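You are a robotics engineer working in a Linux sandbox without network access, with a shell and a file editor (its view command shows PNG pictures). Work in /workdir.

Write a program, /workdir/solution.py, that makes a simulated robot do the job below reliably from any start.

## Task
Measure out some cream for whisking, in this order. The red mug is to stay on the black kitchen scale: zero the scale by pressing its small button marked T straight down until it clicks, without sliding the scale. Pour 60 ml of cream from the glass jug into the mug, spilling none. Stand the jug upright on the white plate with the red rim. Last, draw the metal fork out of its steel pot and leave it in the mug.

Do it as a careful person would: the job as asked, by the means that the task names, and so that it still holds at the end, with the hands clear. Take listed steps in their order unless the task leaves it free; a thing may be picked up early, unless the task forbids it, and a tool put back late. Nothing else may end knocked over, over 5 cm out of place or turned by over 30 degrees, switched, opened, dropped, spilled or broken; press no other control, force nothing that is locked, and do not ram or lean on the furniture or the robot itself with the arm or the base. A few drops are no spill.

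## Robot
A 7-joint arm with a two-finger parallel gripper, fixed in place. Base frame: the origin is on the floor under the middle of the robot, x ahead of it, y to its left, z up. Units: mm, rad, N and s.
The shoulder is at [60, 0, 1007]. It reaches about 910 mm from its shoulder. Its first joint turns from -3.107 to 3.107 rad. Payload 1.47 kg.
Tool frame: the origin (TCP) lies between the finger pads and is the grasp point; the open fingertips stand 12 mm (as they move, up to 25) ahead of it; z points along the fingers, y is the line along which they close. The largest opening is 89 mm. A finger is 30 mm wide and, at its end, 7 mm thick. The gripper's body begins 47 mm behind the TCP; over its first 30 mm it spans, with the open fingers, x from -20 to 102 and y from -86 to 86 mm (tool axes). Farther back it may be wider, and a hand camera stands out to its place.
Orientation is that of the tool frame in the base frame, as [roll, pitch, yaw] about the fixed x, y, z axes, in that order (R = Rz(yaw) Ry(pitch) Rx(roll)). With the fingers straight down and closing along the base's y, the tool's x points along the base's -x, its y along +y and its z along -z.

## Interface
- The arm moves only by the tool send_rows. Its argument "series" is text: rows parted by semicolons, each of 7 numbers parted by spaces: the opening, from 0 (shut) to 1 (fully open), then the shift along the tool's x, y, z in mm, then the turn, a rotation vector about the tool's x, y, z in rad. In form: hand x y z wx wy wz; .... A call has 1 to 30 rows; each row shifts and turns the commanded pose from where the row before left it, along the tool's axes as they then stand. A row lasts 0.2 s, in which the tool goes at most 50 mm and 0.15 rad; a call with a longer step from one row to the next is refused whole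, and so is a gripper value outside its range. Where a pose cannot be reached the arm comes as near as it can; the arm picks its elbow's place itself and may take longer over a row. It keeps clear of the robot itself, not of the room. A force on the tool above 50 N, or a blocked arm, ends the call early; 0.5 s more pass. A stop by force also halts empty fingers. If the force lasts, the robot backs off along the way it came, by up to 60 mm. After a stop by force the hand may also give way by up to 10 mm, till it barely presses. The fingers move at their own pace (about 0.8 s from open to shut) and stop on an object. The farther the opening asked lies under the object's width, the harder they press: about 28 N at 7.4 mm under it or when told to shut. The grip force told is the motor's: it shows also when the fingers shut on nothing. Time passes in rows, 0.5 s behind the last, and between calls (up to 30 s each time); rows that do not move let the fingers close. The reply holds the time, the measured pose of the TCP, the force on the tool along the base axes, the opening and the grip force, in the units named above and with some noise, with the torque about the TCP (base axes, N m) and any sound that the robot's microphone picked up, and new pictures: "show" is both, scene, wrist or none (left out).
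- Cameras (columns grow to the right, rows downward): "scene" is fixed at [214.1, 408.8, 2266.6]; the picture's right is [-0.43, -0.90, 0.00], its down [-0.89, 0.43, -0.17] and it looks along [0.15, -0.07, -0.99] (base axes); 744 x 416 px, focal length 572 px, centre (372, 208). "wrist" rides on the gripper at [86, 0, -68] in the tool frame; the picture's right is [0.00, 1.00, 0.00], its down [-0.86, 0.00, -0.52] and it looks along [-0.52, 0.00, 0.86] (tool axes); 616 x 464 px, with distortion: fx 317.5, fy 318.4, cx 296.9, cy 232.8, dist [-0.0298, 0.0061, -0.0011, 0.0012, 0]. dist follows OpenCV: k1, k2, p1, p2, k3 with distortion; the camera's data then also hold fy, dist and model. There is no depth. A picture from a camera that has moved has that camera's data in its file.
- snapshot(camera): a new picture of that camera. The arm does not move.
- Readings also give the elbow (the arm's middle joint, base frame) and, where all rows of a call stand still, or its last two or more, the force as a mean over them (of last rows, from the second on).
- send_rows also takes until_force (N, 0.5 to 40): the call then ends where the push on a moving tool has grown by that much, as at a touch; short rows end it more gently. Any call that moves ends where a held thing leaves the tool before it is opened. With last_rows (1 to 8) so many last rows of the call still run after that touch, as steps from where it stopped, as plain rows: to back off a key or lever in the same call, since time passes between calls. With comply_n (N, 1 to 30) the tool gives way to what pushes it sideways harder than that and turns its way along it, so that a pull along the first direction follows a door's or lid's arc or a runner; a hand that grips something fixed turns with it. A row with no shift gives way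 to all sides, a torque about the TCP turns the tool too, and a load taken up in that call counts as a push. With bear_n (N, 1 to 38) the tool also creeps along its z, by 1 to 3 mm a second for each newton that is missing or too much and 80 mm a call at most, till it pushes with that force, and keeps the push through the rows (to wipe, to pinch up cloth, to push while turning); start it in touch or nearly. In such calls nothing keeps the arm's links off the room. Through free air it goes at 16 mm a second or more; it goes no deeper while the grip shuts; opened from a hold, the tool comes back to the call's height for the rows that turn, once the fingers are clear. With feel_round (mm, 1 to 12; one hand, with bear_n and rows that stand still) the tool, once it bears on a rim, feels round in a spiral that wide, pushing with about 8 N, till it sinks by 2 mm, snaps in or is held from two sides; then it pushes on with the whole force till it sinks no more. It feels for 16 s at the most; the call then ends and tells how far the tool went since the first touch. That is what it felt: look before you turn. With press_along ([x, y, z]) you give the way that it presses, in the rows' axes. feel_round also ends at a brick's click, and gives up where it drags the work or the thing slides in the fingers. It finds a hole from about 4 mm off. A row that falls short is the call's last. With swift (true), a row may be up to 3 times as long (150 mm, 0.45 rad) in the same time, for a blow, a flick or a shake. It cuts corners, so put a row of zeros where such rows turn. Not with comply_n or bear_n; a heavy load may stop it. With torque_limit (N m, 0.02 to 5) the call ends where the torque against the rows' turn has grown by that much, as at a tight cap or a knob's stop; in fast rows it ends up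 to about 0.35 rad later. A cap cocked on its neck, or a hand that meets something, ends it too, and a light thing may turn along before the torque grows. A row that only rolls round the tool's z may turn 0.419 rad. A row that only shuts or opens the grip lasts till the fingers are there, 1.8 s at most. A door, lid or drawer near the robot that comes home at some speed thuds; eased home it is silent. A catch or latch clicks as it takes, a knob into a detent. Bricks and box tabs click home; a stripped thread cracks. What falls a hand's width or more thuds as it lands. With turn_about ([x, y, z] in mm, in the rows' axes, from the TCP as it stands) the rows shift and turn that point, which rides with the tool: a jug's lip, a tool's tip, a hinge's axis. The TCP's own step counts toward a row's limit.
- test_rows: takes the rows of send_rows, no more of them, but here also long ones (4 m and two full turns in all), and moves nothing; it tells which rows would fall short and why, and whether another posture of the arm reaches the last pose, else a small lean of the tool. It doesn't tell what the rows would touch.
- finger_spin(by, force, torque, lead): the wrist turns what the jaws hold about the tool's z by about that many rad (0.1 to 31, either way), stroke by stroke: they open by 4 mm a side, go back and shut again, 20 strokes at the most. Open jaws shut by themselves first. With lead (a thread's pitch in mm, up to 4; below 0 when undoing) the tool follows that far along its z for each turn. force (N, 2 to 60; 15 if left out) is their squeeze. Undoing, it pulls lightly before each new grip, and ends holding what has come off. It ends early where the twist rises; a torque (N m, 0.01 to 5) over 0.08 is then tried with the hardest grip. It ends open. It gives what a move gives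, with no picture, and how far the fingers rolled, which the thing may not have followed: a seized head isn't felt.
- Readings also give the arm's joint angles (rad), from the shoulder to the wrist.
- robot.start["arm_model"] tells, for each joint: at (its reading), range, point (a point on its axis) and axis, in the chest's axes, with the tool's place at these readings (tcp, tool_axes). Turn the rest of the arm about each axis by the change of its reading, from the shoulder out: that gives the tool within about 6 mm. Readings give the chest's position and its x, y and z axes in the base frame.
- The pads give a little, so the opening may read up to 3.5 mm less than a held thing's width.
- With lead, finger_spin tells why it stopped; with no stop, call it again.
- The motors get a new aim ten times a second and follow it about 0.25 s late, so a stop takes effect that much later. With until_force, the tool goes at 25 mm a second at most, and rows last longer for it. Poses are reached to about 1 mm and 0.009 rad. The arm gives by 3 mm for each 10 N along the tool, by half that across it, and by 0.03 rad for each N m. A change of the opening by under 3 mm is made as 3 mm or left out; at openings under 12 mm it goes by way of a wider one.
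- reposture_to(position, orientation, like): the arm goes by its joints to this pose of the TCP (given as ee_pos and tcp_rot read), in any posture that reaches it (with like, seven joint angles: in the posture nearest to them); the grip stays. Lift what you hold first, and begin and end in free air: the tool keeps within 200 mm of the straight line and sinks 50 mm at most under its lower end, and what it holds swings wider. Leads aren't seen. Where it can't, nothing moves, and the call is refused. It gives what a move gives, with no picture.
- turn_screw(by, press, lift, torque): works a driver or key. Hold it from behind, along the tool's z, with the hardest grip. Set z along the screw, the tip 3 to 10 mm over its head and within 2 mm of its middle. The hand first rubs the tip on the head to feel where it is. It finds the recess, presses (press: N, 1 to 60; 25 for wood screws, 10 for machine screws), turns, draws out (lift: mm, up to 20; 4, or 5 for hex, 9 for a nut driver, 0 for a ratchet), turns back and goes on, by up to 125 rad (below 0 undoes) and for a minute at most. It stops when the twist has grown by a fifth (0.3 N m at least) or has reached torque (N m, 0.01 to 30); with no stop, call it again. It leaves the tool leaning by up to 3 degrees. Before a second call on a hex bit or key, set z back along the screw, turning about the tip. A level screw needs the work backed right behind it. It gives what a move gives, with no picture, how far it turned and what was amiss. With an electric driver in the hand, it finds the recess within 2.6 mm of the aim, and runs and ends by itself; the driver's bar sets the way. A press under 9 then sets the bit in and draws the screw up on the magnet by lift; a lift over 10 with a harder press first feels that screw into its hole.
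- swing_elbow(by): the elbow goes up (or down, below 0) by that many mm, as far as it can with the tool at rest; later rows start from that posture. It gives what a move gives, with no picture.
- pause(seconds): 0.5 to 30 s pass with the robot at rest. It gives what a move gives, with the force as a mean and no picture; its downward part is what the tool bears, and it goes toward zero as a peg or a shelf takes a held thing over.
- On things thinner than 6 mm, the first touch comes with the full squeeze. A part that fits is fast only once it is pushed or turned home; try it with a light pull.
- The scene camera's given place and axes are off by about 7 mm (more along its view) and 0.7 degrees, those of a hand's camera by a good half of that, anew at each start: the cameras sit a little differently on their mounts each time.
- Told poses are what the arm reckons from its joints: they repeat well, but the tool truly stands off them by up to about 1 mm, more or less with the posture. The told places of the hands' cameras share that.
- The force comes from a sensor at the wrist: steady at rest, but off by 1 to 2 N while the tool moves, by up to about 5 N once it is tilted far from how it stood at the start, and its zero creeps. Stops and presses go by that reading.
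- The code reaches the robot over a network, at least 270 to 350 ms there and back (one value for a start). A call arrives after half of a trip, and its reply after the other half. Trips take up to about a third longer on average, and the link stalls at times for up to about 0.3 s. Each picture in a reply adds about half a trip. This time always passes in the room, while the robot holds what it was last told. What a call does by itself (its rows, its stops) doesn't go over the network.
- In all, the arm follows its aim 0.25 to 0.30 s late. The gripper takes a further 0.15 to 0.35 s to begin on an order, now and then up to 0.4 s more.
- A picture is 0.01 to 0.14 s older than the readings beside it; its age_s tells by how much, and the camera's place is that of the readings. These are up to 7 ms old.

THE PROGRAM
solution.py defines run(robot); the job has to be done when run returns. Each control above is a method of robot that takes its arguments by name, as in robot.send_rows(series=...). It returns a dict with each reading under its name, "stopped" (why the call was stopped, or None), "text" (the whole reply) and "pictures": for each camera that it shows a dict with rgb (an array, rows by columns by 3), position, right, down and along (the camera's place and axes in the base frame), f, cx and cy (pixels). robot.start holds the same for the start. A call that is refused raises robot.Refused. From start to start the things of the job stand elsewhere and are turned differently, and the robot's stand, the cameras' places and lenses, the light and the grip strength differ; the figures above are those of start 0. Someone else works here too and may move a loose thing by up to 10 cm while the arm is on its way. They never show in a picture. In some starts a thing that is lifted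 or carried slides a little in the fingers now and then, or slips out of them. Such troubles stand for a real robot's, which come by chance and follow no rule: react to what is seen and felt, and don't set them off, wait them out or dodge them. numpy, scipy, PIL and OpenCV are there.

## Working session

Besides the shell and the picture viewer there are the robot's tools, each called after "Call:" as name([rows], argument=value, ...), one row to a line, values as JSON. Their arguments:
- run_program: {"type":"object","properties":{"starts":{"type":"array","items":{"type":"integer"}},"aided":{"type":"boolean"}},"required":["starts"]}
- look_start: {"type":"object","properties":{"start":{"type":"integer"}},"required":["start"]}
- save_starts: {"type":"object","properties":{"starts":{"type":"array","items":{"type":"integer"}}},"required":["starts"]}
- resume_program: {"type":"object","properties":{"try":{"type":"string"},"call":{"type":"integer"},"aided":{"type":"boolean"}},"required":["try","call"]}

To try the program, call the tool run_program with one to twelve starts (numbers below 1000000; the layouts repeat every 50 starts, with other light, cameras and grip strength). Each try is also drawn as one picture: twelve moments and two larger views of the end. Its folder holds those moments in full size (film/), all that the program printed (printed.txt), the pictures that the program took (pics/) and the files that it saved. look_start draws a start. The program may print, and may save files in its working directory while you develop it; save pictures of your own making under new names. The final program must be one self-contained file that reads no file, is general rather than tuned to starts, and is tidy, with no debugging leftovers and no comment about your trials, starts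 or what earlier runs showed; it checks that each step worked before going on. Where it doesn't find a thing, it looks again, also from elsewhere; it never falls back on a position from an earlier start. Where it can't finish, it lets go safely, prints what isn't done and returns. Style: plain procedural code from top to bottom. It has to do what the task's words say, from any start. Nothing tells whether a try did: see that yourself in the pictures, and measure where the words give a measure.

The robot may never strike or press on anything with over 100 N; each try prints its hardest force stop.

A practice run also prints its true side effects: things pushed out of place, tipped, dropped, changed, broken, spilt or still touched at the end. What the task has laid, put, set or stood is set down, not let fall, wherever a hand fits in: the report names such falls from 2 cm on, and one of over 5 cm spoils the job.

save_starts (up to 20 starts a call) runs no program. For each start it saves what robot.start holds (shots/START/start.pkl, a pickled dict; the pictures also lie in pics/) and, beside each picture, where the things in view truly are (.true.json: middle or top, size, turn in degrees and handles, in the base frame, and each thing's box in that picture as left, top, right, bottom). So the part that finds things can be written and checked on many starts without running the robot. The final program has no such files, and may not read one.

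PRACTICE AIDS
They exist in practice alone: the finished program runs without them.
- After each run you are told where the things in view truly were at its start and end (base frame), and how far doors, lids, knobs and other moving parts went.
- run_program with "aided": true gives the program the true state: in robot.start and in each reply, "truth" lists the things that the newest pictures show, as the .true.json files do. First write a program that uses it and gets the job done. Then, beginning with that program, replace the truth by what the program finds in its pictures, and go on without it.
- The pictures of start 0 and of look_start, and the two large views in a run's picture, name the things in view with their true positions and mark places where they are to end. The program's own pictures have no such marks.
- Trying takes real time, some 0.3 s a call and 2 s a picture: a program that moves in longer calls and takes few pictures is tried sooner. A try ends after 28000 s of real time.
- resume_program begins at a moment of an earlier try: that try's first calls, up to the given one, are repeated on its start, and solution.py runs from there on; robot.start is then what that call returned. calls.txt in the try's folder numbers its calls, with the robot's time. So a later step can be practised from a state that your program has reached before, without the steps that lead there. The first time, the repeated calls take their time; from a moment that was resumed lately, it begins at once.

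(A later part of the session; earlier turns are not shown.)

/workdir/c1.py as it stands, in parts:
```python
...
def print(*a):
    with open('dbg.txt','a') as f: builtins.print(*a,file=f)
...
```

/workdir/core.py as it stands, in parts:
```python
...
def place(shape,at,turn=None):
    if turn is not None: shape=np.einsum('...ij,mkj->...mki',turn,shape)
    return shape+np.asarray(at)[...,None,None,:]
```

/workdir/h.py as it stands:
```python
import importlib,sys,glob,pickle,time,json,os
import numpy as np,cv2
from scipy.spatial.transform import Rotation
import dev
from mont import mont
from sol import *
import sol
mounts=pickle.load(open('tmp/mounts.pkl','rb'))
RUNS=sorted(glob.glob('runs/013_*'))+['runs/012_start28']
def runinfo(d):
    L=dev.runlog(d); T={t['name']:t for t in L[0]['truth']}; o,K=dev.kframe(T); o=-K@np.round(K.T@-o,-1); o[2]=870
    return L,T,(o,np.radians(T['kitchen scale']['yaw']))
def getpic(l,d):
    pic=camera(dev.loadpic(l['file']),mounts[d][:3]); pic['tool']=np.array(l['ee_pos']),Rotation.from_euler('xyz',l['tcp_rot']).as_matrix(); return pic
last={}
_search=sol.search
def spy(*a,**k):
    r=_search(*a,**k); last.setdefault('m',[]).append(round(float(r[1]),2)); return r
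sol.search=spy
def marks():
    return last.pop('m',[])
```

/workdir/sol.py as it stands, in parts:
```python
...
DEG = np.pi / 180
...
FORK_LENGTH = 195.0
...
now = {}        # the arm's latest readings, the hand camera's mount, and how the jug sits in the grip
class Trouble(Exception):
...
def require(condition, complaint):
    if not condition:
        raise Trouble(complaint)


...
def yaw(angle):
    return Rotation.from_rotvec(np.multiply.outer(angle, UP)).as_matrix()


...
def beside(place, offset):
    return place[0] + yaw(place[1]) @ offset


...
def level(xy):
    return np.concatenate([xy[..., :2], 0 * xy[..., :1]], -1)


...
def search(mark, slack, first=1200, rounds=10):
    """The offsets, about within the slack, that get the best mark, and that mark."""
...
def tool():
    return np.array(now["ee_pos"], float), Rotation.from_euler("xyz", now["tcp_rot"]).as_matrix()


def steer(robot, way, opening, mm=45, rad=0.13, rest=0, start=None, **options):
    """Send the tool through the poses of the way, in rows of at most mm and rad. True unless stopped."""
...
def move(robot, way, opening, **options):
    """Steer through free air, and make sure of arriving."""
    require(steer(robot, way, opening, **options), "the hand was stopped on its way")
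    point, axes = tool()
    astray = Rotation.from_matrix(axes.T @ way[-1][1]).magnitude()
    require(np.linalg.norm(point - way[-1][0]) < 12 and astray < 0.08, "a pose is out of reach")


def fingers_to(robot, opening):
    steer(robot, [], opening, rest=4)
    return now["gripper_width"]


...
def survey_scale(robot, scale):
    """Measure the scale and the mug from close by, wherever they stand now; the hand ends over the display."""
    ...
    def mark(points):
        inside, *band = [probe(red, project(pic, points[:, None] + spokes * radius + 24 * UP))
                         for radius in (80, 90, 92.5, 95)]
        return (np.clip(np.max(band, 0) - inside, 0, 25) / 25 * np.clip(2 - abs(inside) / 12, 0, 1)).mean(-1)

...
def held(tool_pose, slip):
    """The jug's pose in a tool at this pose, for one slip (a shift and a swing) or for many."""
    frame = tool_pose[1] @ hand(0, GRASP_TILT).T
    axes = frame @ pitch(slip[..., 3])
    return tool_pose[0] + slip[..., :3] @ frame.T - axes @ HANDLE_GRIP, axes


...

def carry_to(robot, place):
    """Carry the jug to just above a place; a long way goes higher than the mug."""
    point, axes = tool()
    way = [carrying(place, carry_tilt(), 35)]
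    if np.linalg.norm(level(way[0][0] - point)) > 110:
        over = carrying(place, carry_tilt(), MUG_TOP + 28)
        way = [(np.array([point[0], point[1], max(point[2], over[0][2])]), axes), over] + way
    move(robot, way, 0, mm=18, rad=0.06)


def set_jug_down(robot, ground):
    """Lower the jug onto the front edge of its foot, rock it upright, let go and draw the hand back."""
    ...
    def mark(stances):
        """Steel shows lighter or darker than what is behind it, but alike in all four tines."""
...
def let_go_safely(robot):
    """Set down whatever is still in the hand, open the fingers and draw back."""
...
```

```bash
cd /workdir && cat -n sol.py | sed -n 760,1080p
```

```text
   760	            if grams >= WANTED - 1:
   761	                break
   762	    finally:
   763	        way_back = ((40 * DEG, 15), (30 * DEG, 35), (CARRY_TILT, 80))
   764	        steer(robot, [pouring(scale, mug, *stage) for stage in way_back], 0, mm=14, rad=0.07)
   765	    return weigh(robot, scale)[0]
   766	
   767	
   768	def stand_jug_on_plate(robot, scale, plate):
   769	    """Carry the jug to the plate, following it if it has moved, and see that the jug stands in its middle."""
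   770	    for _ in range(5):
   771	        place = plate + PLATE_WELL * UP, bearing(plate, beside(scale, [0, -140, 0]))
   772	        track_jug(look(robot))
   773	        carry_to(robot, place)
   774	        pic = look(robot)
   775	        track_jug(pic)
   776	        plate = find_plate(pic, plate, 130)
   777	        require(plate is not None, "the plate is not to be seen past the jug")
   778	        if np.linalg.norm(level(held(pic["tool"], now["slip"])[0] - plate)) > 15:
   779	            continue
   780	        set_jug_down(robot, place[0][2])
   781	        jug = face_handle(robot, place, 60, 35)
   782	        plate = find_plate(look(robot), plate, 130)
   783	        require(plate is not None, "the plate is not to be seen round the jug")
   784	        if np.linalg.norm(level(jug[0] - plate)) < 25:
   785	            return
   786	        lift_jug(robot, jug)
   787	    raise Trouble("the jug does not come to stand in the plate's middle")
   788	
   789	
   790	# ---------------------------------------------------------------- the fork
   791	
   792	def tines_outline():
   793	    """Eight edges of four segments. z runs from the tips, which bend toward -x, to the end of the handle."""
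   794	    return np.vstack([chain([[-4, y + 0.6 * side, 1], [0, y + 1.1 * side, 20], [0, y + 1.3 * side, 38]], 2)[:, ::side]
   795	                      for y in (-9.8, -3.3, 3.3, 9.8) for side in (-1, 1)])
   796	
   797	
   798	def fork_outline():
   799	    half = np.vstack([chain([[0, 0, 39], [0, 12, 39], [0, 12, 57], [0, 4, 57], [0, 3.1, 78]], 2),
   800	                      chain([[0, 3.1, 78], [0, 10.5, 185]], 8),
   801	                      chain([[0, 10.5, 185], [0, 5.5, FORK_LENGTH], [0, 0, FORK_LENGTH]], 1)])
   802	    return np.vstack([tines_outline(), half, half * [1, -1, 1]])
   803	
   804	
   805	def leaning(stance, vessel):
   806	    """The pose, from the vessel's foot, of a fork that leans against its rim.
   807	
   808	    A stance holds the heading of the touch, the lean outward and sideways, the twist, and small
   809	    allowances outward and upward."""
   810	    bore, floor, top = vessel
   811	    _, outward, sideways, _, wider, higher = np.split(stance, 6, -1)
   812	    out, along, _ = np.moveaxis(yaw(stance[..., 0]), -1, 0)
   813	    up = unit(out * np.tan(outward) + along * np.tan(sideways) + UP)
   814	    inside = np.minimum((top - floor) / up[..., 2:], 2 * bore / np.hypot(up[..., :1], up[..., 1:2]))
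   815	    face = unit(np.cross(up, along))
   816	    tip = out * (bore + wider) + UP * (top + higher) + up * (FORK_LENGTH - inside)
   817	    return tip, np.stack([face, np.cross(face, up), -up], -1) @ yaw(stance[..., 3])
   818	
   819	
   820	def fit_fork(views, vessel):
   821	    """The fork's pose in a vessel, and how well it shows; a view is a picture and the vessel's foot in it."""
   822	    tines, fields = tines_outline(), [edges(np.sqrt(pic["rgb"][..., 1]), 0.2, 0.5) for pic, _ in views]
   823	
   824	    def mark(stances):
   825	        """Steel shows lighter or darker than what is behind it, but alike in all four tines."""
   826	        tip, axes = leaning(stances, vessel)
   827	        marks = 0
   828	        for (pic, foot), field in zip(views, fields):
   829	            rows = support(pic, field, put(tines, foot + tip, axes)).reshape(-1, 8, 4).mean(1)
   830	            face_on = abs((unit(pic["at"] - foot - tip) * axes[..., 0]).sum(-1))
   831	            marks += (abs(rows).mean(-1) - 0.2) * np.minimum(face_on / 0.4, 1)
   832	        end = level(tip + FORK_LENGTH * axes[..., 2])
   833	        return marks / len(views) * (np.linalg.norm(end, axis=-1) < vessel[0] + 2)
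   834	
   835	    fits = []
   836	    for lean, twist, wider in ((2, 0, -4), (15, 0, -2), (28, 0, -1), (44, 0, -1), (26, 90, -11)):
   837	        stance = np.array([0, lean * DEG, 0, twist * DEG, wider, 3])
   838	        for slack in ([np.pi, 8 * DEG, 6 * DEG, 30 * DEG, 2, 1], [8 * DEG, 6 * DEG, 6 * DEG, np.pi, 3, 4]):
   839	            change, best = search(lambda x: mark(stance + x), slack, 8000)
   840	            stance = stance + change
   841	        fits.append((leaning(stance, vessel), best))
   842	    return max(fits, key=lambda fit: fit[1])
   843	
   844	
   845	def pot_edges(pic):
   846	    return edges(-np.sqrt(pic["rgb"][..., 1]), 0.6, 1.2)
   847	
   848	
   849	def find_fork(robot, scale):
   850	    """The foot of the fork's pot, which is known by the size of its dark mouth, and the fork's pose in it."""
   851	    mouth = ring(43, POT_TOP, 32)
   852	    for offset in ([-40, 20, 480], [-160, 0, 480], [100, 0, 480]):
   853	        pic = overview(robot, scale, offset, 18 * DEG)
   854	        points = grid(scale, (-340, 340), (0, 380), 3.0)
   855	        marks = support(pic, pot_edges(pic), put(mouth, points)).mean(-1)
   856	        pot, mark = slide(pic, pot_edges(pic), mouth, points[np.argmax(marks)], 5)
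   857	        if mark < 0.45:
   858	            continue
   859	        views = []
   860	        for shift, pan, ahead in (([60, -130, 370], 110, 18), ([-110, -70, 330], 70, 20), ([0, -25, 360], 90, 0)):
   861	            pic = look_from(robot, beside((pot, scale[1]), shift), scale[1] + pan * DEG, ahead * DEG, 44)
   862	            foot, mark = slide(pic, pot_edges(pic), mouth, pot, 20)
   863	            require(mark > 0.4, "the fork's pot is not where it was")
   864	            views.append((pic, foot))
   865	        (tip, axes), mark = fit_fork(views, POT)
   866	        require(mark > 0.27, "the fork is not to be seen in its pot")
   867	        return foot, foot + tip, axes
   868	    raise Trouble("the fork's pot is not to be seen")
   869	
   870	
   871	def fork_grip(scale, pot, tip, fork_axes):
   872	    """The tool's pose that takes the fork's head just over the rim, by its edges as far as there is room.
   873	
   874	    The hand keeps off the utensils on the right, and lies low when it has to reach across the pot."""
   875	    _, across, down = fork_axes.T
   876	    point = tip + down * min((pot[2] + POT_TOP + 29 - tip[2]) / down[2], 22)
   877	    middle = scale[1] + 70 * DEG
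   878	    askew = wrap(2 * (np.arctan2(across[0], -across[1]) - middle)) / 2
   879	    least = 25 * DEG if within((pot, scale[1]), point)[1] < -10 else 60 * DEG
   880	    for heading in middle + np.clip(askew, np.array([-40, -20, 0]) * DEG, 56 * DEG):
   881	        in_line = np.arctan2(down @ yaw(heading)[:, 0], -down[2])
   882	        for tilt in np.arange(max(in_line, least), 72 * DEG, 2 * DEG):
   883	            _, y, z = hand(heading, tilt).T
   884	            y = unit(y - down * (y @ down))
   885	            x = unit(np.cross(y, z))
   886	            axes = np.column_stack([x, y, np.cross(x, y)])
   887	            if in_reach(point, axes):
   888	                return point, axes
   889	    raise Trouble("the fork is out of reach")
   890	
   891	
   892	def fork_swing(axes):
   893	    """How much steeper than the fingers a fork with these axes hangs."""
   894	    return np.arctan2(-axes[..., 0, 2], axes[..., 2, 2])
   895	
   896	
   897	def track_fork(pic):
   898	    """See how the fork sits between the fingers, unless it hangs so steeply that the camera looks along it."""
   899	    require(now["gripper_width"] > 0.8, "the fork has left the grip")
   900	    field, outline = edges(np.sqrt(pic["rgb"][..., 1]), 0.2, either_way=True), fork_outline()
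   901	    tip, axes = now["fork"]
   902	
   903	    def poses(x):
   904	        return tip + x[..., :3] + [0, 0, 5], Rotation.from_rotvec(x[..., 3:]).as_matrix() @ axes
   905	
   906	    def mark(x):
   907	        fork = poses(x)
   908	        return support(pic, field, put(put(outline, *fork), *pic["tool"])).mean(-1) * (fork_swing(fork[1]) < 32 * DEG)
   909	
   910	    if fork_swing(axes) < 28 * DEG:
   911	        change, best = search(mark, [12, 3, 18, 3 * DEG, 25 * DEG, 6 * DEG], 10000, 14)
   912	        if best > 0.45:
   913	            now["fork"] = poses(change)
   914	
   915	
   916	def fork_end(pose):
   917	    tip, axes = now["fork"]
   918	    return pose[0] + pose[1] @ (tip + FORK_LENGTH * axes[:, 2])
   919	
   920	
   921	def fork_over(place, vessel, height, axes=None):
   922	    """The tool's pose with the fork's end at this height, and what is under the rim in the vessel's middle.
   923	
   924	    Unless the tool's axes are given, the fork leans a little less than it would rest: toward the robot, or
   925	    away from it where the wrist would come too near the shoulder."""
   926	    bore, floor, top = vessel
   927	    lean, swing = np.arctan2(2 * bore - 16, top - floor), fork_swing(now["fork"][1])
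   928	    tilt = swing - lean if vessel == MUG and swing > 38 * DEG else min(swing + lean, 86 * DEG)
   929	    for axes in [hand(place[1], tilt + more * DEG) for more in range(0, 30, 2)] if axes is None else [axes]:
   930	        down = axes @ now["fork"][1][:, 2]
   931	        end = place[0] + height * UP + level(down) / -down[2] * max(top - height, 0) / 2
   932	        point = end - fork_end((np.zeros(3), axes))
   933	        if in_reach(point, axes):
   934	            break
   935	    return point, axes
   936	
   937	
   938	def stand_fork(robot, place, vessel):
   939	    """Lower the fork till its end meets the vessel's floor, let go and draw back; False if it meets the rim."""
   940	    _, floor, top = vessel
   941	
   942	    def height():
   943	        return (fork_end(tool()) - place[0])[2]
   944	
   945	    require(now["gripper_width"] > 0.8, "the fork has left the grip")
   946	    stages = np.clip(height(), floor + 20, 90), floor + 20
   947	    steer(robot, [fork_over(place, vessel, stage) for stage in stages], 0, mm=6, rad=0.06, until_force=6)
   948	    if now["gripper_width"] > 0.8 and height() > top - 25:
   949	        return False
   950	    for _ in range(2):
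   951	        if now["gripper_width"] > 0.8 and height() > floor + 4:
   952	            steer(robot, [fork_over(place, vessel, floor - 10)], 0, mm=1.5, until_force=3.5)
   953	    fingers_to(robot, 45)
   954	    point, axes = tool()
   955	    steer(robot, [(point - 70 * axes[:, 2] + 20 * UP, axes)], 45, mm=15)
   956	    return True
   957	
   958	
   959	def draw_fork(robot, scale, choosy):
   960	    """Take the fork by its head and draw it out of the pot; gives the hand's heading.
   961	
   962	    While choosy, a fork that is held flat or has slid is stood back in the pot, to be taken anew."""
   963	    pot, tip, fork_axes = find_fork(robot, scale)
   964	    point, axes = fork_grip(scale, pot, tip, fork_axes)
   965	    move(robot, [(point - 50 * axes[:, 2], axes)], 44, mm=30)
   966	    move(robot, [(point, axes)], 44, mm=8, until_force=4)
   967	    require(0.8 < fingers_to(robot, 0) < 30, "the fingers missed the fork")
   968	    now["fork"] = (tip - point) @ axes * [1, 0, 1], axes.T @ fork_axes
   969	
   970	    # The fork is first brought to lean toward the robot, so that the hand rises clear of what hangs on the wall.
   971	    place = pot, scale[1] + 118 * DEG
   972	    height = (fork_end((point, axes)) - pot)[2]
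   973	    turn = Rotation.from_matrix(axes.T @ fork_over(place, POT, height)[1]).as_rotvec()
   974	    move(robot, [fork_over(place, POT, height + 24 * share, axes @ Rotation.from_rotvec(turn * share).as_matrix())
   975	                 for share in (0.25, 0.5, 0.75, 1)], 0, mm=10, rad=0.06)
   976	    near = beside(place, [-12, 0, 0]), place[1]
   977	    well_held = now["gripper_width"] > 15 or not choosy
   978	    if well_held:
   979	        move(robot, [fork_over(near, POT, max(height + 24, 110))], 0, mm=12, rad=0.06)
   980	        track_fork(look(robot))
   981	        well_held = now["fork"][0] @ now["fork"][1][:, 2] < 11 or not choosy
   982	    if not well_held:
   983	        stand_fork(robot, place, POT)
   984	        raise Trouble("the fork was badly held and is back in its pot")
   985	    move(robot, [fork_over(near, POT, stage) for stage in (140, POT_TOP + 30)], 0, mm=14, rad=0.06)
   986	    return place[1]
   987	
   988	
   989	def put_fork_in_mug(robot, mug, heading):
   990	    """Carry the fork over the mug, see where both now are, and stand the one in the other."""
   991	    track_fork(look(robot))
   992	    point, axes = tool()
   993	    way = [(point + max(mug[2] + POT_TOP + 25 - fork_end((point, axes))[2], 0) * UP, axes)]
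   994	    for _ in range(3):
   995	        move(robot, way + [fork_over((mug, heading), MUG, POT_TOP + 20)], 0, mm=25, rad=0.08)
   996	        pic, way = look(robot), []
   997	        track_fork(pic)
   998	        seen = find_mug(pic, mug)
   999	        mug = mug if seen is None else seen
  1000	        move(robot, [fork_over((mug, heading), MUG, MUG_TOP + 20)], 0, mm=15, rad=0.08)
  1001	        if stand_fork(robot, (mug, heading), MUG):
  1002	            return
  1003	    raise Trouble("the fork does not go into the mug")
  1004	
  1005	
  1006	def fork_is_in_mug(robot, scale, grams):
  1007	    """Whether the scale bears the fork on top of the cream, and the fork is seen leaning in the mug."""
  1008	    scale, mug, pic = survey_scale(robot, scale)
  1009	    if weigh(robot, scale)[0] < grams + 25:
  1010	        return False, mug
  1011	    if fit_fork([(pic, mug)], MUG)[1] > 0.47:
  1012	        return True, mug
  1013	    pic = look_from(robot, beside((mug, scale[1]), [-150, -70, 370]), scale[1] + 70 * DEG, 15 * DEG)
  1014	    return fit_fork([(pic, mug)], MUG)[1] > 0.47, mug
  1015	
  1016	
  1017	# ---------------------------------------------------------------- the job
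  1018	
  1019	def let_go_safely(robot):
  1020	    """Set down whatever is still in the hand, open the fingers and draw back."""
  1021	    if now["gripper_force"] > 10 and now["gripper_width"] > 3:
  1022	        if now["jug_from"]:
  1023	            foot, _ = held(tool(), now["slip"])
  1024	            if np.linalg.norm(level(foot - now["jug_from"][0])) > 35:
  1025	                carry_to(robot, now["jug_from"])
  1026	            set_jug_down(robot, now["jug_from"][0][2])
  1027	            return
  1028	        point, axes = tool()
  1029	        steer(robot, [(point - 200 * UP, axes)], 0, mm=4, until_force=4)
  1030	    now["jug_from"] = None
  1031	    opening = max(now["gripper_width"], 40)
  1032	    fingers_to(robot, opening)
  1033	    point, axes = tool()
  1034	    steer(robot, [(point - 50 * axes[:, 2], axes)], opening, mm=15)
  1035	
  1036	
  1037	def run(robot):
  1038	    now.update(robot.start, camera_shift=np.zeros(3), slip=np.zeros(4), jug_from=None, first_tilt=45 * DEG)
  1039	    point, axes = tool()
  1040	    wrist = camera(robot.start["pictures"]["wrist"])
  1041	    now.update(camera_at=(wrist["at"] - point) @ axes, camera_axes=axes.T @ wrist["axes"])
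  1042	
  1043	    to_do = ["zero the scale", "pour the cream", "stand the jug on the plate", "put the fork in the mug"]
  1044	    scale = None
  1045	    for attempt in range(10):
  1046	        try:
  1047	            scale = scale or find_scale(robot)
  1048	            if "zero the scale" in to_do:
  1049	                scale = zero_scale(robot, scale)
  1050	                to_do.remove("zero the scale")
  1051	            if "stand the jug on the plate" in to_do:
  1052	                plate = survey_plate(robot, scale)
  1053	                scale, mug, _ = survey_scale(robot, scale)
  1054	                take_jug(robot, scale)
  1055	                if "pour the cream" in to_do:
  1056	                    grams = pour_cream(robot, scale, mug)
  1057	                    require(grams >= WANTED - 2, "only %d g were poured" % grams)
  1058	                    print("Poured %d g of cream." % grams)
  1059	                    to_do.remove("pour the cream")
  1060	                stand_jug_on_plate(robot, scale, plate)
  1061	                to_do.remove("stand the jug on the plate")
  1062	            done, mug = fork_is_in_mug(robot, scale, grams)
  1063	            if not done:
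  1064	                put_fork_in_mug(robot, mug, draw_fork(robot, scale, choosy=attempt < 5))
  1065	                require(fork_is_in_mug(robot, scale, grams)[0], "the fork is not in the mug")
  1066	            print("All done.")
  1067	            return
  1068	        except (Trouble, robot.Refused) as trouble:
  1069	            print("While trying to %s: %s." % (to_do[0], trouble))
  1070	        try:
  1071	            let_go_safely(robot)
  1072	        except (Trouble, robot.Refused) as trouble:
  1073	            print("While letting go: %s." % trouble)
  1074	            if now["gripper_width"] > 6 and now["jug_from"]:
  1075	                set_jug_down(robot, now["jug_from"][0][2])
  1076	    print("Not done: %s." % ", ".join(to_do))
```

```bash
cd /workdir && cat f18.py; echo ------; cat f8.py; echo -----; cat g4.py; echo ----; cat g4_drv.py; echo ---; cat mk.sh; cat dbg.py
```

```text
from h import *
T=pickle.load(open('tmp/triples2.pkl','rb'))
def job(a):
    s,i=a; V=[({**p,'rgb':np.float32(p['rgb'])},f) for p,f in T[s][i]]; (tip,ax),m=fit_fork(V,POT); return '%s %d tip %s lean %.0f down %s across %.0f %s'%(s,i,tip.round(),np.degrees(np.arccos(-ax[2,2])),ax[:2,2].round(2),np.degrees(np.arctan2(ax[0,1],-ax[1,1]))%180,marks()[1::2])
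if __name__=='__main__':
    from multiprocessing import Pool
    J=[(s,0) for s in T if s.startswith('024')]+[('022_23',1),('022_28',1),('023_34',1),('023_34',2),('024_39',1),('024_34',2),('023_37',2),('023_37',3),('023_39',2),('023_39',3)]
    print('\n'.join(Pool(2).map(job,J)))
------
from f3 import *
def job(n):
    d='runs/019_start%d'%n; N=len(glob.glob(d+'/pics/*_wrist.png')); T=dev.truth(n); g=np.array(T['kitchen scale']['centre']); g[2]=869.4
    txt=open(d+'/dbg.txt').read(); k=[int(x) for x in re.findall(r'^survey_scale t\d+ p(\d+)',txt,re.M)]
    raw=runpic(d,1 if 'calibrate' not in txt else int(re.findall(r'calibrate_camera t\d+ p(\d+)',txt)[0])); sol.look=lambda r:raw; now.update(gripper_width=88.8,camera_shift=np.zeros(3)); calibrate_camera(None); sh=now['camera_shift']
    s=str(n)
    for j in (k[0],k[1],N-1):
        pic=runpic(d,j); pic['at']=pic['at']+pic['axes']@sh; mug=find_mug(pic,g)
        st,m=fit_fork([(pic,mug)],MUG); s+=' | %.2f'%m
    return s+str(st[0].round())
if __name__=='__main__':
    from multiprocessing import Pool
    print('\n'.join(Pool(2).map(job,(4,8,9,10,11,12,14,15,16,17,18))))
-----

import sys,dev
starts=[int(a.split(':')[0]) for a in sys.argv[1:]]; H=[int(a.split(':')[1]) for a in sys.argv[1:]]
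tab={tuple(float(round(v)) for v in dev.load(i)['ee_pos']):h for i,h in zip(starts,H)}
open('solution.py','w').write(open('sol.py').read()+'TAB=%r\n'%tab+open('g4_drv.py').read()+open('dbg.py').read().replace('>400','>200'))
----

_move=move; _fg=fork_grip; _arm={}
def move(robot,way,opening,**k):
    H=_arm.get("H",0); wide=H>1000; H=H-1000*wide
    if H>0 and opening==0 and "fork" in now:
        hs=[fork_end(w)[2]-869.4 for w in [tool()]+way]
        if hs[-1]>=H:
            j=next(i for i,h in enumerate(hs) if h>=H); a,b=([tool()]+way)[j-1:j+1]; f=(H-hs[j-1])/(hs[j]-hs[j-1])
            mid=a[0]+f*(b[0]-a[0]),a[1]@Rotation.from_rotvec(f*Rotation.from_matrix(a[1].T@b[1]).as_rotvec()).as_matrix()
            _move(robot,way[:j-1]+[mid],0,**k); fingers_to(robot,44 if wide else now["gripper_width"]+4.5); _arm["H"]=0
            raise Trouble("DROPPED at %d"%H)
    if H<0 and k.get("until_force")==4:
        way=[(way[0][0]+H*way[0][1][:,2],way[0][1])]; _arm["H"]=0
    _move(robot,way,opening,**k)
def run(robot):
    now.update(robot.start, camera_shift=np.zeros(3), slip=np.zeros(4), jug_from=None, first_tilt=45 * DEG)
    point, axes = tool()
    _arm["H"]=min(TAB.items(),key=lambda kv:np.linalg.norm(np.array(kv[0])-point))[1]
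    wrist = camera(robot.start["pictures"]["wrist"])
    now.update(camera_at=(wrist["at"] - point) @ axes, camera_axes=axes.T @ wrist["axes"])
    scale=find_scale(robot)
    scale,mug,_=survey_scale(robot,scale)
    grams=weigh(robot,scale)[0]
    for attempt in range(5):
        try:
            put_fork_in_mug(robot, mug, draw_fork(robot, scale, choosy=attempt < 3))
            require(fork_is_in_mug(robot, scale, grams)[0], "the fork is not in the mug")
            print("All done."); return
        except (Trouble, robot.Refused) as trouble:
            print(trouble)
            if "not in its pot" in str(trouble) and attempt>1: return
        let_go_safely(robot)
---
#!/bin/bash
cd /workdir; cat sol.py dbg.py > solution.py; python -c "import solution" && echo built


# ======== development logging
import functools, time as _time, traceback as _tb
_depth=[0]; _marks=[]; _npic=[0]
def _log(*a):
    with open('dbg.txt','a') as f: print(*a,file=f)
def _s(x):
    if isinstance(x,dict): return 'pic'
    if isinstance(x,np.ndarray): return str(np.round(x,1).tolist()) if x.size<=4 else 'M'
    if isinstance(x,(tuple,list)): return '('+','.join(_s(y) for y in x[:4])+')'
    if isinstance(x,(float,np.floating)): return '%.3f'%x
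    return str(x)
def _wrap(name):
    fn=globals()[name]
    @functools.wraps(fn)
    def w(*a,**k):
        _depth[0]+=1; t0=_time.process_time(); n0=len(_marks)
        try:
            r=fn(*a,**k); out=_s(r); return r
        except BaseException as e:
            out='!! %s %s'%(type(e).__name__,e)
            if not isinstance(e,Trouble): out+=_tb.format_exc()
            raise
        finally:
            _depth[0]-=1; m=_marks[n0:]; del _marks[n0:]
            if name=='spot_scale': m=sorted(m)[-2:]
            if name=='track_fork': out+=' tip %s swing %.0f'%(_s(now['fork'][0]),fork_swing(now['fork'][1])/DEG)
            if name=='fit_fork' and not out.startswith('!!'): out='tip %s down %s across %s'%(r[0][0].round().tolist(),r[0][1][:,2].round(2).tolist(),r[0][1][:,1].round(2).tolist()); m=m[1::2]
            if name=='fork_grip' and not out.startswith('!!'): out+=' tilt %.0f'%np.degrees(np.arccos(-r[1][2,2]))
            if name=='track_jug': out+=' slip '+_s(now['slip']/[1,1,1,DEG])
            _log(' '*_depth[0]+'%s t%.0f p%d ->'%(name,now['time_s'],_npic[0]),out,m or '','cpu%.1f'%(_time.process_time()-t0) if _time.process_time()-t0>0.5 else '')
    globals()[name]=w
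for _n in '''calibrate_camera spot_scale read_display find_scale survey_scale find_button zero_scale find_plate spot_jug fit_handle find_jug turn_jug track_jug face_handle lift_jug take_jug carry_to find_mug set_jug_down dose pour_cream stand_jug_on_plate fit_fork find_fork track_fork fork_grip stand_fork fork_is_in_mug draw_fork put_fork_in_mug let_go_safely'''.split():
    if _n in globals(): _wrap(_n)
_search=search
def search(*a,**k):
    r=_search(*a,**k); _marks.append(round(float(r[1]),2)); return r
class _Robot:
    def __init__(s,r): s.r=r; s.start=r.start; s.Refused=r.Refused; s.n=0
    def __getattr__(s,name):
        def call(**k):
            try: r=getattr(s.r,name)(**k)
            except s.Refused as e: _log(' '*_depth[0]+'# REFUSED',name,e); raise
            s.n+=1
            if r.get('time_s',0)>400: raise _Cut()
            if r.get('pictures'): _npic[0]+=1
            if name!='snapshot':
                with open('calls_dbg.txt','a') as f: print(s.n,name,r['time_s'],r['ee_pos'],r['force'],r['wrist_torque'],r['gripper_width'],r['gripper_force'],np.round(r['joint angles'],1),r.get('elbow'),r.get('heard'),r['stopped'],file=f)
                if r['stopped'] or r.get('heard'): _log(' '*_depth[0]+'# call',s.n,r['ee_pos'],r['force'],r.get('heard') or '',(r['stopped'] or '')[:70])
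                if 'short' in r['text']: _log(' '*_depth[0]+'# SHORT',s.n,r['ee_pos'],r['text'][r['text'].find('elbow'):][:330].replace('\n',' | '))
            return r
        return call
_run=run
class _Cut(BaseException): pass
def run(robot):
    try: _run(_Robot(robot))
    except _Cut: print('CUT')
```

```bash
cd /workdir && cp sol.py sol_v3b.py && (time OMP_NUM_THREADS=1 python f18.py) 2>&1 | tail -40; (time OMP_NUM_THREADS=1 python f8.py) 2>&1 | tail -20
```

```text
024_1 0 tip [ -9. -53. 181.] lean 29 down [0.11 0.48] across 82 [0.15, 0.33, 0.35, 0.35, 0.17]
024_19 0 tip [-10. -56. 183.] lean 26 down [0.09 0.43] across 83 [0.29, 0.33, 0.34, -0.0, 0.23]
024_2 0 tip [ -9. -55. 183.] lean 25 down [0.09 0.41] across 83 [0.24, 0.27, 0.28, -0.0, 0.22]
024_3 0 tip [ -9. -54. 177.] lean 28 down [0.08 0.47] across 85 [0.27, 0.33, 0.32, -0.0, 0.14]
024_32 0 tip [-10. -53. 180.] lean 29 down [0.16 0.45] across 78 [0.2, 0.29, 0.32, -0.0, 0.14]
024_33 0 tip [ -9. -53. 181.] lean 29 down [0.1  0.48] across 80 [0.22, 0.35, 0.33, -0.0, 0.26]
024_34 0 tip [ -9. -53. 177.] lean 28 down [0.06 0.46] across 84 [0.33, 0.32, 0.33, 0.21, 0.13]
024_35 0 tip [-10. -56. 185.] lean 26 down [0.08 0.44] across 81 [0.22, 0.29, 0.31, 0.3, 0.17]
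024_36 0 tip [ -9. -53. 181.] lean 29 down [0.1  0.48] across 81 [0.27, 0.27, 0.33, 0.01, 0.25]
024_37 0 tip [-10. -56. 184.] lean 27 down [0.09 0.44] across 80 [0.33, 0.34, 0.31, -0.0, 0.14]
024_38 0 tip [ -9. -46. 186.] lean 16 down [0.17 0.22] across 78 [0.3, 0.28, 0.29, -0.0, 0.23]
024_39 0 tip [-10. -55. 183.] lean 28 down [0.07 0.46] across 83 [0.18, 0.28, 0.26, 0.27, 0.17]
022_23 1 tip [-28. -17. 209.] lean 5 down [ 0.03 -0.07] across 9 [0.19, 0.21, -0.0, -0.0, 0.13]
022_28 1 tip [ -4. -48. 200.] lean 11 down [0.05 0.19] across 161 [0.15, 0.14, 0.16, -0.0, 0.09]
023_34 1 tip [-20. -39. 208.] lean 10 down [-0.06  0.17] across 125 [0.22, 0.26, 0.06, -0.0, 0.25]
023_34 2 tip [ -6. -32. 207.] lean 1 down [-0.02 -0.01] across 157 [0.26, 0.18, 0.04, -0.0, 0.16]
024_39 1 tip [ 43. -33. 188.] lean 25 down [-0.37  0.2 ] across 109 [0.1, 0.12, 0.12, -0.0, 0.07]
024_34 2 tip [-18. -36. 195.] lean 17 down [0.23 0.19] across 149 [0.09, 0.09, 0.04, -0.0, 0.12]
023_37 2 tip [ 31.   4. 205.] lean 9 down [ 0.13 -0.07] across 36 [-0.0, -0.0, -0.0, -0.0, -0.0]
023_37 3 tip [-46. -25. 181.] lean 27 down [0.39 0.24] across 112 [-0.0, -0.0, 0.01, -0.0, -0.0]
023_39 2 tip [ 35.   7. 204.] lean 7 down [ 0.04 -0.12] across 54 [-0.0, -0.0, -0.0, -0.0, -0.0]
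023_39 3 tip [-25.  34. 196.] lean 6 down [ 0.11 -0.  ] across 3 [-0.0, 0.02, -0.0, -0.0, 0.01]

real	0m40.900s
user	1m9.417s
sys	0m5.288s
4 | 0.16 | 0.13 | 0.72[ 40. -72. 188.]
8 | 0.15 | 0.16 | 0.40[-17. -86. 182.]
9 | 0.11 | 0.17 | 0.43[-27. -77. 197.]
10 | 0.14 | 0.13 | 0.47[-20. -83. 188.]
11 | 0.18 | 0.16 | 0.44[-25. -78. 200.]
12 | 0.16 | 0.18 | 0.51[-17. -87. 189.]
14 | 0.11 | 0.16 | 0.45[-18. -86. 185.]
15 | 0.17 | 0.17 | 0.40[-70. -38. 200.]
16 | 0.14 | 0.15 | 0.43[-20. -81. 190.]
17 | 0.15 | 0.12 | 0.45[-18. -85. 184.]
18 | 0.16 | 0.10 | 0.52[-25. -79. 199.]

real	0m24.441s
user	0m41.101s
sys	0m3.861s
```

```bash
cd /workdir && python - <<'E'
s=open('sol.py').read()
s=s.replace("""        end = level(tip + FORK_LENGTH * axes[..., 2])
        return marks / len(views) * (np.linalg.norm(end, axis=-1) < vessel[0] + 2)
""","""        end = level(tip + FORK_LENGTH * axes[..., 2])
        at_rest = 1 + 0.3 * np.linalg.norm(level(axes[..., 2]), axis=-1)    # a fork mostly leans as far as it can
        return marks / len(views) * at_rest * (np.linalg.norm(end, axis=-1) < vessel[0] + 2)
""")
s=s.replace("change, best = search(lambda x: mark(stance + x), slack, 8000)","change, best = search(lambda x: mark(stance + x), slack, 8000, 18)")
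s=s.replace('require(mark > 0.27, "the fork is not to be seen in its pot")','require(mark > 0.07, "the fork is not to be seen in its pot")')
s=s.replace("MUG)[1] > 0.47","MUG)[1] > 0.32")
open('sol.py','w').write(s)
E
(time OMP_NUM_THREADS=1 python f18.py) 2>&1 | tail -40; (time OMP_NUM_THREADS=1 python f8.py) 2>&1 | tail -20
```

```text
024_1 0 tip [ -9. -53. 181.] lean 29 down [0.1  0.48] across 82 [0.36, 0.39, 0.4, 0.22, 0.19]
024_19 0 tip [ -9. -54. 184.] lean 23 down [0.06 0.39] across 83 [0.28, 0.37, 0.38, 0.38, 0.32]
024_2 0 tip [ -9. -51. 179.] lean 26 down [0.17 0.41] across 80 [0.33, 0.36, 0.36, -0.0, 0.26]
024_3 0 tip [ -9. -54. 178.] lean 29 down [0.08 0.47] across 85 [0.22, 0.38, 0.37, -0.0, 0.2]
024_32 0 tip [ -9. -52. 179.] lean 28 down [0.16 0.43] across 78 [0.29, 0.38, 0.37, -0.0, 0.21]
024_33 0 tip [ -9. -53. 180.] lean 28 down [0.17 0.44] across 79 [0.34, 0.39, 0.38, 0.37, 0.32]
024_34 0 tip [ -9. -53. 182.] lean 29 down [0.1  0.48] across 81 [0.36, 0.36, 0.38, 0.37, 0.29]
024_35 0 tip [ -9. -52. 180.] lean 27 down [0.16 0.43] across 78 [0.24, 0.36, 0.37, 0.29, 0.23]
024_36 0 tip [ -9. -53. 181.] lean 29 down [0.11 0.48] across 82 [0.26, 0.34, 0.38, 0.01, 0.16]
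024_37 0 tip [-10. -56. 184.] lean 28 down [0.09 0.46] across 81 [0.36, 0.39, 0.37, 0.35, 0.21]
024_38 0 tip [ -9. -54. 180.] lean 29 down [0.16 0.46] across 78 [0.36, 0.33, 0.36, -0.0, 0.22]
024_39 0 tip [-10. -56. 182.] lean 28 down [0.08 0.47] across 84 [0.28, 0.34, 0.34, -0.0, 0.13]
022_23 1 tip [-25. -17. 208.] lean 3 down [-0.06  0.02] across 6 [0.21, 0.22, -0.0, -0.0, 0.14]
022_28 1 tip [ -4. -46. 200.] lean 12 down [-0.1   0.19] across 117 [0.16, 0.16, 0.18, -0.0, 0.12]
023_34 1 tip [-19. -40. 202.] lean 14 down [-0.06  0.24] across 125 [0.27, 0.26, 0.26, -0.0, 0.24]
023_34 2 tip [ -5. -32. 203.] lean 6 down [-0.1   0.02] across 161 [0.29, 0.22, -0.0, 0.0, 0.14]
024_39 1 tip [ 40. -32. 192.] lean 22 down [-0.32  0.18] across 107 [0.1, 0.15, 0.14, -0.0, 0.09]
024_34 2 tip [-18. -35. 194.] lean 16 down [0.24 0.15] across 150 [0.1, 0.12, 0.04, -0.0, 0.14]
023_37 2 tip [ -7.  37. 198.] lean 8 down [-0.1 -0.1] across 161 [0.03, -0.0, -0.0, -0.0, -0.0]
023_37 3 tip [-26.  28. 204.] lean 6 down [-0.08 -0.07] across 68 [-0.0, -0.0, -0.0, -0.0, -0.0]
023_39 2 tip [  8.  36. 207.] lean 2 down [-0.01  0.03] across 148 [0.0, -0.0, 0.0, -0.0, -0.0]
023_39 3 tip [ -2.  44. 192.] lean 21 down [-0.01 -0.35] across 166 [0.02, -0.0, -0.0, -0.0, 0.02]

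real	0m46.054s
user	1m17.140s
sys	0m6.328s
4 | 0.18 | 0.13 | 0.86[ 46. -75. 182.]
8 | 0.18 | 0.18 | 0.48[-17. -87. 182.]
9 | 0.13 | 0.21 | 0.51[-23. -79. 195.]
10 | 0.16 | 0.16 | 0.55[-20. -83. 186.]
11 | 0.22 | 0.21 | 0.50[-25. -79. 199.]
12 | 0.19 | 0.21 | 0.60[-15. -87. 183.]
14 | 0.13 | 0.18 | 0.51[-19. -83. 184.]
15 | 0.20 | 0.20 | 0.45[-71. -37. 203.]
16 | 0.18 | 0.17 | 0.50[-20. -82. 189.]
17 | 0.17 | 0.15 | 0.53[-15. -85. 177.]
18 | 0.19 | 0.12 | 0.60[-23. -79. 193.]

real	0m27.866s
user	0m47.449s
sys	0m3.474s
```

```bash
cd /workdir && python - <<'E'
s=open('sol.py').read()
s=s.replace("""    for heading in middle + np.clip(askew, np.array([-40, -20, 0]) * DEG, 56 * DEG):
        in_line = np.arctan2(down @ yaw(heading)[:, 0], -down[2])
        for tilt in np.arange(max(in_line, least), 72 * DEG, 2 * DEG):
""","""    for heading in middle + np.clip(askew, np.array([-40, -20, 0, 20]) * DEG, 56 * DEG):
        in_line = np.arctan2(down @ yaw(heading)[:, 0], -down[2])
        for tilt in np.arange(max(in_line, least), min(72 * DEG, in_line + 92 * DEG), 2 * DEG):
""")
s=s.replace("""    move(robot, [(point, axes)], 44, mm=8, until_force=4)
    require(0.8 < fingers_to(robot, 0) < 30, "the fingers missed the fork")
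    now["fork"] = (tip - point) @ axes * [1, 0, 1], axes.T @ fork_axes
""","""    steer(robot, [(point, axes)], 44, mm=8, until_force=4)
    require(np.linalg.norm(tool()[0] - point) < 10, "the way to the fork is blocked")
    point, axes = tool()
    require(0.8 < fingers_to(robot, 0) < 30, "the fingers missed the fork")
    now["fork"] = (tip - point) @ axes * [1, 0, 1], axes.T @ fork_axes
""")
s=s.replace("near = beside(place, [-12, 0, 0]), place[1]","near = beside(place, [-18, 0, 0]), place[1]")
s=s.replace("np.arctan2(2 * bore - 16, top - floor)","np.arctan2(2 * bore - 22, top - floor)")
open('sol.py','w').write(s)
E
grep -n "fork_grip\|draw_fork" runs/024_start38/dbg.txt runs/024_start39/dbg.txt | head -20; cat runs/024_start38/dbg.txt | tail -40
```

```text
runs/024_start38/dbg.txt:10: fork_grip t24 p9 -> ([506.8, 532.8, 1047.6],M) tilt 30  
runs/024_start38/dbg.txt:12:draw_fork t46 p10 -> !! Trouble DROPPED at 110  cpu6.8
runs/024_start38/dbg.txt:16: fork_grip t63 p14 -> ([566.8, 575.5, 1047.6],M) tilt 72  
runs/024_start38/dbg.txt:18:draw_fork t88 p15 -> !! Trouble a pose is out of reach  cpu5.3
runs/024_start38/dbg.txt:25: fork_grip t109 p19 -> ([498.4, 535.1, 1047.6],M) tilt 30  
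runs/024_start38/dbg.txt:27:draw_fork t130 p20 -> 7.557  cpu7.6
runs/024_start39/dbg.txt:10: fork_grip t25 p9 -> ([471.2, 502.1, 1048.3],M) tilt 25  
runs/024_start39/dbg.txt:12:draw_fork t50 p10 -> !! Trouble DROPPED at 130  cpu6.8
runs/024_start39/dbg.txt:16: fork_grip t69 p14 -> ([518.2, 526.5, 1048.3],M) tilt 62  
runs/024_start39/dbg.txt:18:draw_fork t78 p14 -> !! Trouble the hand was stopped on its way  cpu5.4
runs/024_start39/dbg.txt:22:draw_fork t98 p18 -> !! Trouble the fork is not to be seen in its pot  cpu4.4
runs/024_start39/dbg.txt:26: fork_grip t119 p22 -> ([519.4, 529.0, 1048.3],M) tilt 61  
runs/024_start39/dbg.txt:28:draw_fork t128 p22 -> !! Trouble the hand was stopped on its way  cpu4.4
runs/024_start39/dbg.txt:32: fork_grip t147 p26 -> ([515.6, 527.1, 1048.3],M) tilt 62  
runs/024_start39/dbg.txt:34:draw_fork t172 p27 -> 7.553  cpu4.6
 spot_scale t0 p0 -> ([402.7, 354.5, 867.8],5.481) [0.43, 0.78] 
 calibrate_camera t7 p2 -> None [0.9] 
find_scale t7 p2 -> ([402.7, 354.5, 867.8],5.481)  cpu0.8
 spot_scale t10 p3 -> ([394.8, 340.4, 868.9],5.496) [0.47, 0.82] 
 find_mug t12 p4 -> [409.3, 352.4, 868.6] [0.83] 
survey_scale t12 p4 -> (([395.7, 339.6, 868.6],5.498),[409.3, 352.4, 868.6],pic) [0.81] 
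read_display t12 p5 -> 300 [0.82] 
  fit_fork t24 p9 -> tip [-9.0, -56.0, 183.0] down [0.08, 0.49, -0.87] across [0.99, -0.15, 0.01] [0.44, 0.44, 0.48, 0.2, 0.33] cpu4.5
 find_fork t24 p9 -> ([515.8, 586.9, 868.6],[506.5, 530.4, 1051.8],M) [0.81, 0.75, 0.7, 0.76] cpu5.2
 fork_grip t24 p9 -> ([506.8, 532.8, 1047.6],M) tilt 30  
 track_fork t40 p10 -> None tip [-0.6, 0.0, 4.2] swing 0 [0.74] cpu1.5
draw_fork t46 p10 -> !! Trouble DROPPED at 110  cpu6.8
let_go_safely t50 p10 -> None  
  fit_fork t63 p14 -> tip [53.0, -11.0, 182.0] down [-0.47, 0.09, -0.88] across [-0.21, -0.98, 0.01] [0.67, 0.71, 0.71, 0.72, 0.5] cpu4.2
 find_fork t63 p14 -> ([515.7, 586.7, 868.6],[568.4, 575.2, 1050.4],M) [0.8, 0.75, 0.7, 0.77] cpu5.2
 fork_grip t63 p14 -> ([566.8, 575.5, 1047.6],M) tilt 72  
 track_fork t86 p15 -> None tip [3.1, 0.0, 0.6] swing 101  
draw_fork t88 p15 -> !! Trouble a pose is out of reach  cpu5.3
 # call 45 [528.6, 618.1, 1201.8] [-8.2, -9.5, -14.8]  stopped in row 2: the force on the tool changed by as much as was aske
 # call 46 [529.8, 616.9, 1194.0] [-0.4, -0.2, 0.0] thud 
let_go_safely t95 p15 -> None  
  # call 48 [508.3, 434.9, 1348.5] [-0.3, 0.1, -1.1]  the force on the tool passed its limit at 50 N (the readings are from 
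  fit_fork t109 p19 -> tip [-18.0, -54.0, 184.0] down [0.16, 0.47, -0.87] across [0.96, -0.27, 0.03] [0.4, 0.49, 0.5, 0.2, 0.36] cpu5.1
 find_fork t109 p19 -> ([515.6, 586.5, 868.6],[497.5, 532.4, 1052.7],M) [0.82, 0.77, 0.67, 0.75] cpu6.6
 fork_grip t109 p19 -> ([498.4, 535.1, 1047.6],M) tilt 30  
 track_fork t127 p20 -> None tip [3.1, 0.1, 1.1] swing 1 [0.75] cpu1.0
draw_fork t130 p20 -> 7.557  cpu7.6
 track_fork t130 p21 -> None tip [3.5, -0.1, -0.3] swing 1 [0.67] cpu0.8
 track_fork t135 p22 -> None tip [2.4, -0.0, 2.0] swing 1 [0.68] cpu0.7
 find_mug t135 p22 -> [408.6, 353.5, 868.6] [0.7] 
  # call 69 [386.5, 277.8, 1057.8] [0.0, 0.0, -0.5]  stopped in row 18: the force on the tool changed by as much as was ask
 stand_fork t151 p22 -> True  
put_fork_in_mug t151 p22 -> None  cpu1.7
  spot_scale t156 p23 -> ([394.9, 340.7, 869.3],5.495) [0.46, 0.81] cpu0.5
  find_mug t159 p24 -> [409.1, 352.6, 868.8] [0.8] 
 survey_scale t159 p24 -> (([395.2, 339.7, 868.8],5.496),[409.1, 352.6, 868.8],pic) [0.81] cpu0.7
 read_display t159 p25 -> 353 [0.82] 
 fit_fork t159 p25 -> tip [-26.0, -85.0, 180.0] down [0.2, 0.6, -0.78] across [0.97, -0.21, 0.1] [0.4, 0.95, 0.95, 0.96, 0.75] cpu1.2
fork_is_in_mug t159 p25 -> (True,[409.1, 352.6, 868.8])  cpu2.0
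```

```bash
cd /workdir && python - <<'E'
s=open('sol.py').read()
s=s.replace("    scale, mug, pic = survey_scale(robot, scale)\n    button = find_button","    scale, _, pic = survey_scale(robot, scale)\n    button = find_button")
s=s.replace('''def let_go_safely(robot):
    """Set down whatever is still in the hand, open the fingers and draw back."""
    if now["gripper_force"] > 10 and now["gripper_width"] > 3:
        if now["jug_from"]:
            foot, _ = held(tool(), now["slip"])
            if np.linalg.norm(level(foot - now["jug_from"][0])) > 35:
                carry_to(robot, now["jug_from"])
            set_jug_down(robot, now["jug_from"][0][2])
            return
        point, axes = tool()
''','''def let_go_safely(robot):
    """Set down whatever is still in the hand, open the fingers and draw back."""
    if now["gripper_force"] > 10 and now["gripper_width"] > 6 and now["jug_from"]:
        foot, _ = held(tool(), now["slip"])
        if np.linalg.norm(level(foot - now["jug_from"][0])) > 35:
            steer(robot, carry_way(now["jug_from"]), 0, mm=18, rad=0.06)
        set_jug_down(robot, now["jug_from"][0][2])
        return
    if now["gripper_force"] > 10 and now["gripper_width"] > 0.8:
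        point, axes = tool()
''')
s=s.replace('''def carry_to(robot, place):
    """Carry the jug to just above a place; a long way goes higher than the mug."""
''','''def carry_way(place):
    """Tool poses that carry the jug to just above a place; a long way goes higher than the mug."""
''')
s=s.replace('''        way = [(np.array([point[0], point[1], max(point[2], over[0][2])]), axes), over] + way
    move(robot, way, 0, mm=18, rad=0.06)
''','''        way = [(np.array([point[0], point[1], max(point[2], over[0][2])]), axes), over] + way
    return way
''')
s=s.replace("        carry_to(robot, place)\n","        move(robot, carry_way(place), 0, mm=18, rad=0.06)\n")
s=s.replace('''        except (Trouble, robot.Refused) as trouble:
            print("While letting go: %s." % trouble)
            if now["gripper_width"] > 6 and now["jug_from"]:
                set_jug_down(robot, now["jug_from"][0][2])
''','''        except (Trouble, robot.Refused) as trouble:
            print("While letting go: %s." % trouble)
''')
s=s.replace("    scale = None\n    for attempt in range(10):","    scale, grams = None, 0\n    for attempt in range(10):")
open('sol.py','w').write(s)
E
diff sol_v3b.py sol.py; python -m pyflakes sol.py 2>&1 | head; awk 'length>120' sol.py
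```

```text
450c450
<     scale, mug, pic = survey_scale(robot, scale)
---
>     scale, _, pic = survey_scale(robot, scale)
668,669c668,669
< def carry_to(robot, place):
<     """Carry the jug to just above a place; a long way goes higher than the mug."""
---
> def carry_way(place):
>     """Tool poses that carry the jug to just above a place; a long way goes higher than the mug."""
675c675
<     move(robot, way, 0, mm=18, rad=0.06)
---
>     return way
773c773
<         carry_to(robot, place)
---
>         move(robot, carry_way(place), 0, mm=18, rad=0.06)
833c833,834
<         return marks / len(views) * (np.linalg.norm(end, axis=-1) < vessel[0] + 2)
---
>         at_rest = 1 + 0.3 * np.linalg.norm(level(axes[..., 2]), axis=-1)    # a fork mostly leans as far as it can
>         return marks / len(views) * at_rest * (np.linalg.norm(end, axis=-1) < vessel[0] + 2)
839c840
<             change, best = search(lambda x: mark(stance + x), slack, 8000)
---
>             change, best = search(lambda x: mark(stance + x), slack, 8000, 18)
866c867
<         require(mark > 0.27, "the fork is not to be seen in its pot")
---
>         require(mark > 0.07, "the fork is not to be seen in its pot")
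880c881
<     for heading in middle + np.clip(askew, np.array([-40, -20, 0]) * DEG, 56 * DEG):
---
>     for heading in middle + np.clip(askew, np.array([-40, -20, 0, 20]) * DEG, 56 * DEG):
882c883
<         for tilt in np.arange(max(in_line, least), 72 * DEG, 2 * DEG):
---
>         for tilt in np.arange(max(in_line, least), min(72 * DEG, in_line + 92 * DEG), 2 * DEG):
927c928
<     lean, swing = np.arctan2(2 * bore - 16, top - floor), fork_swing(now["fork"][1])
---
>     lean, swing = np.arctan2(2 * bore - 22, top - floor), fork_swing(now["fork"][1])
966c967,969
<     move(robot, [(point, axes)], 44, mm=8, until_force=4)
---
>     steer(robot, [(point, axes)], 44, mm=8, until_force=4)
>     require(np.linalg.norm(tool()[0] - point) < 10, "the way to the fork is blocked")
>     point, axes = tool()
976c979
<     near = beside(place, [-12, 0, 0]), place[1]
---
>     near = beside(place, [-18, 0, 0]), place[1]
1011c1014
<     if fit_fork([(pic, mug)], MUG)[1] > 0.47:
---
>     if fit_fork([(pic, mug)], MUG)[1] > 0.32:
1014c1017
<     return fit_fork([(pic, mug)], MUG)[1] > 0.47, mug
---
>     return fit_fork([(pic, mug)], MUG)[1] > 0.32, mug
1021,1027c1024,1030
<     if now["gripper_force"] > 10 and now["gripper_width"] > 3:
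<         if now["jug_from"]:
<             foot, _ = held(tool(), now["slip"])
<             if np.linalg.norm(level(foot - now["jug_from"][0])) > 35:
<                 carry_to(robot, now["jug_from"])
<             set_jug_down(robot, now["jug_from"][0][2])
<             return
---
>     if now["gripper_force"] > 10 and now["gripper_width"] > 6 and now["jug_from"]:
>         foot, _ = held(tool(), now["slip"])
>         if np.linalg.norm(level(foot - now["jug_from"][0])) > 35:
>             steer(robot, carry_way(now["jug_from"]), 0, mm=18, rad=0.06)
>         set_jug_down(robot, now["jug_from"][0][2])
>         return
>     if now["gripper_force"] > 10 and now["gripper_width"] > 0.8:
1044c1047
<     scale = None
---
>     scale, grams = None, 0
1074,1075d1076
<             if now["gripper_width"] > 6 and now["jug_from"]:
<                 set_jug_down(robot, now["jug_from"][0][2])
python3.13: No module named pyflakes
```

```bash
cd /workdir && sed -i 's/ carry_to / carry_way /' dbg.py && sed -i 's/>400: raise/>600: raise/' dbg.py && sed -i "s/replace('>400','>200')/replace('>600','>200')/" g4.py && ./mk.sh
```

```text
built
```

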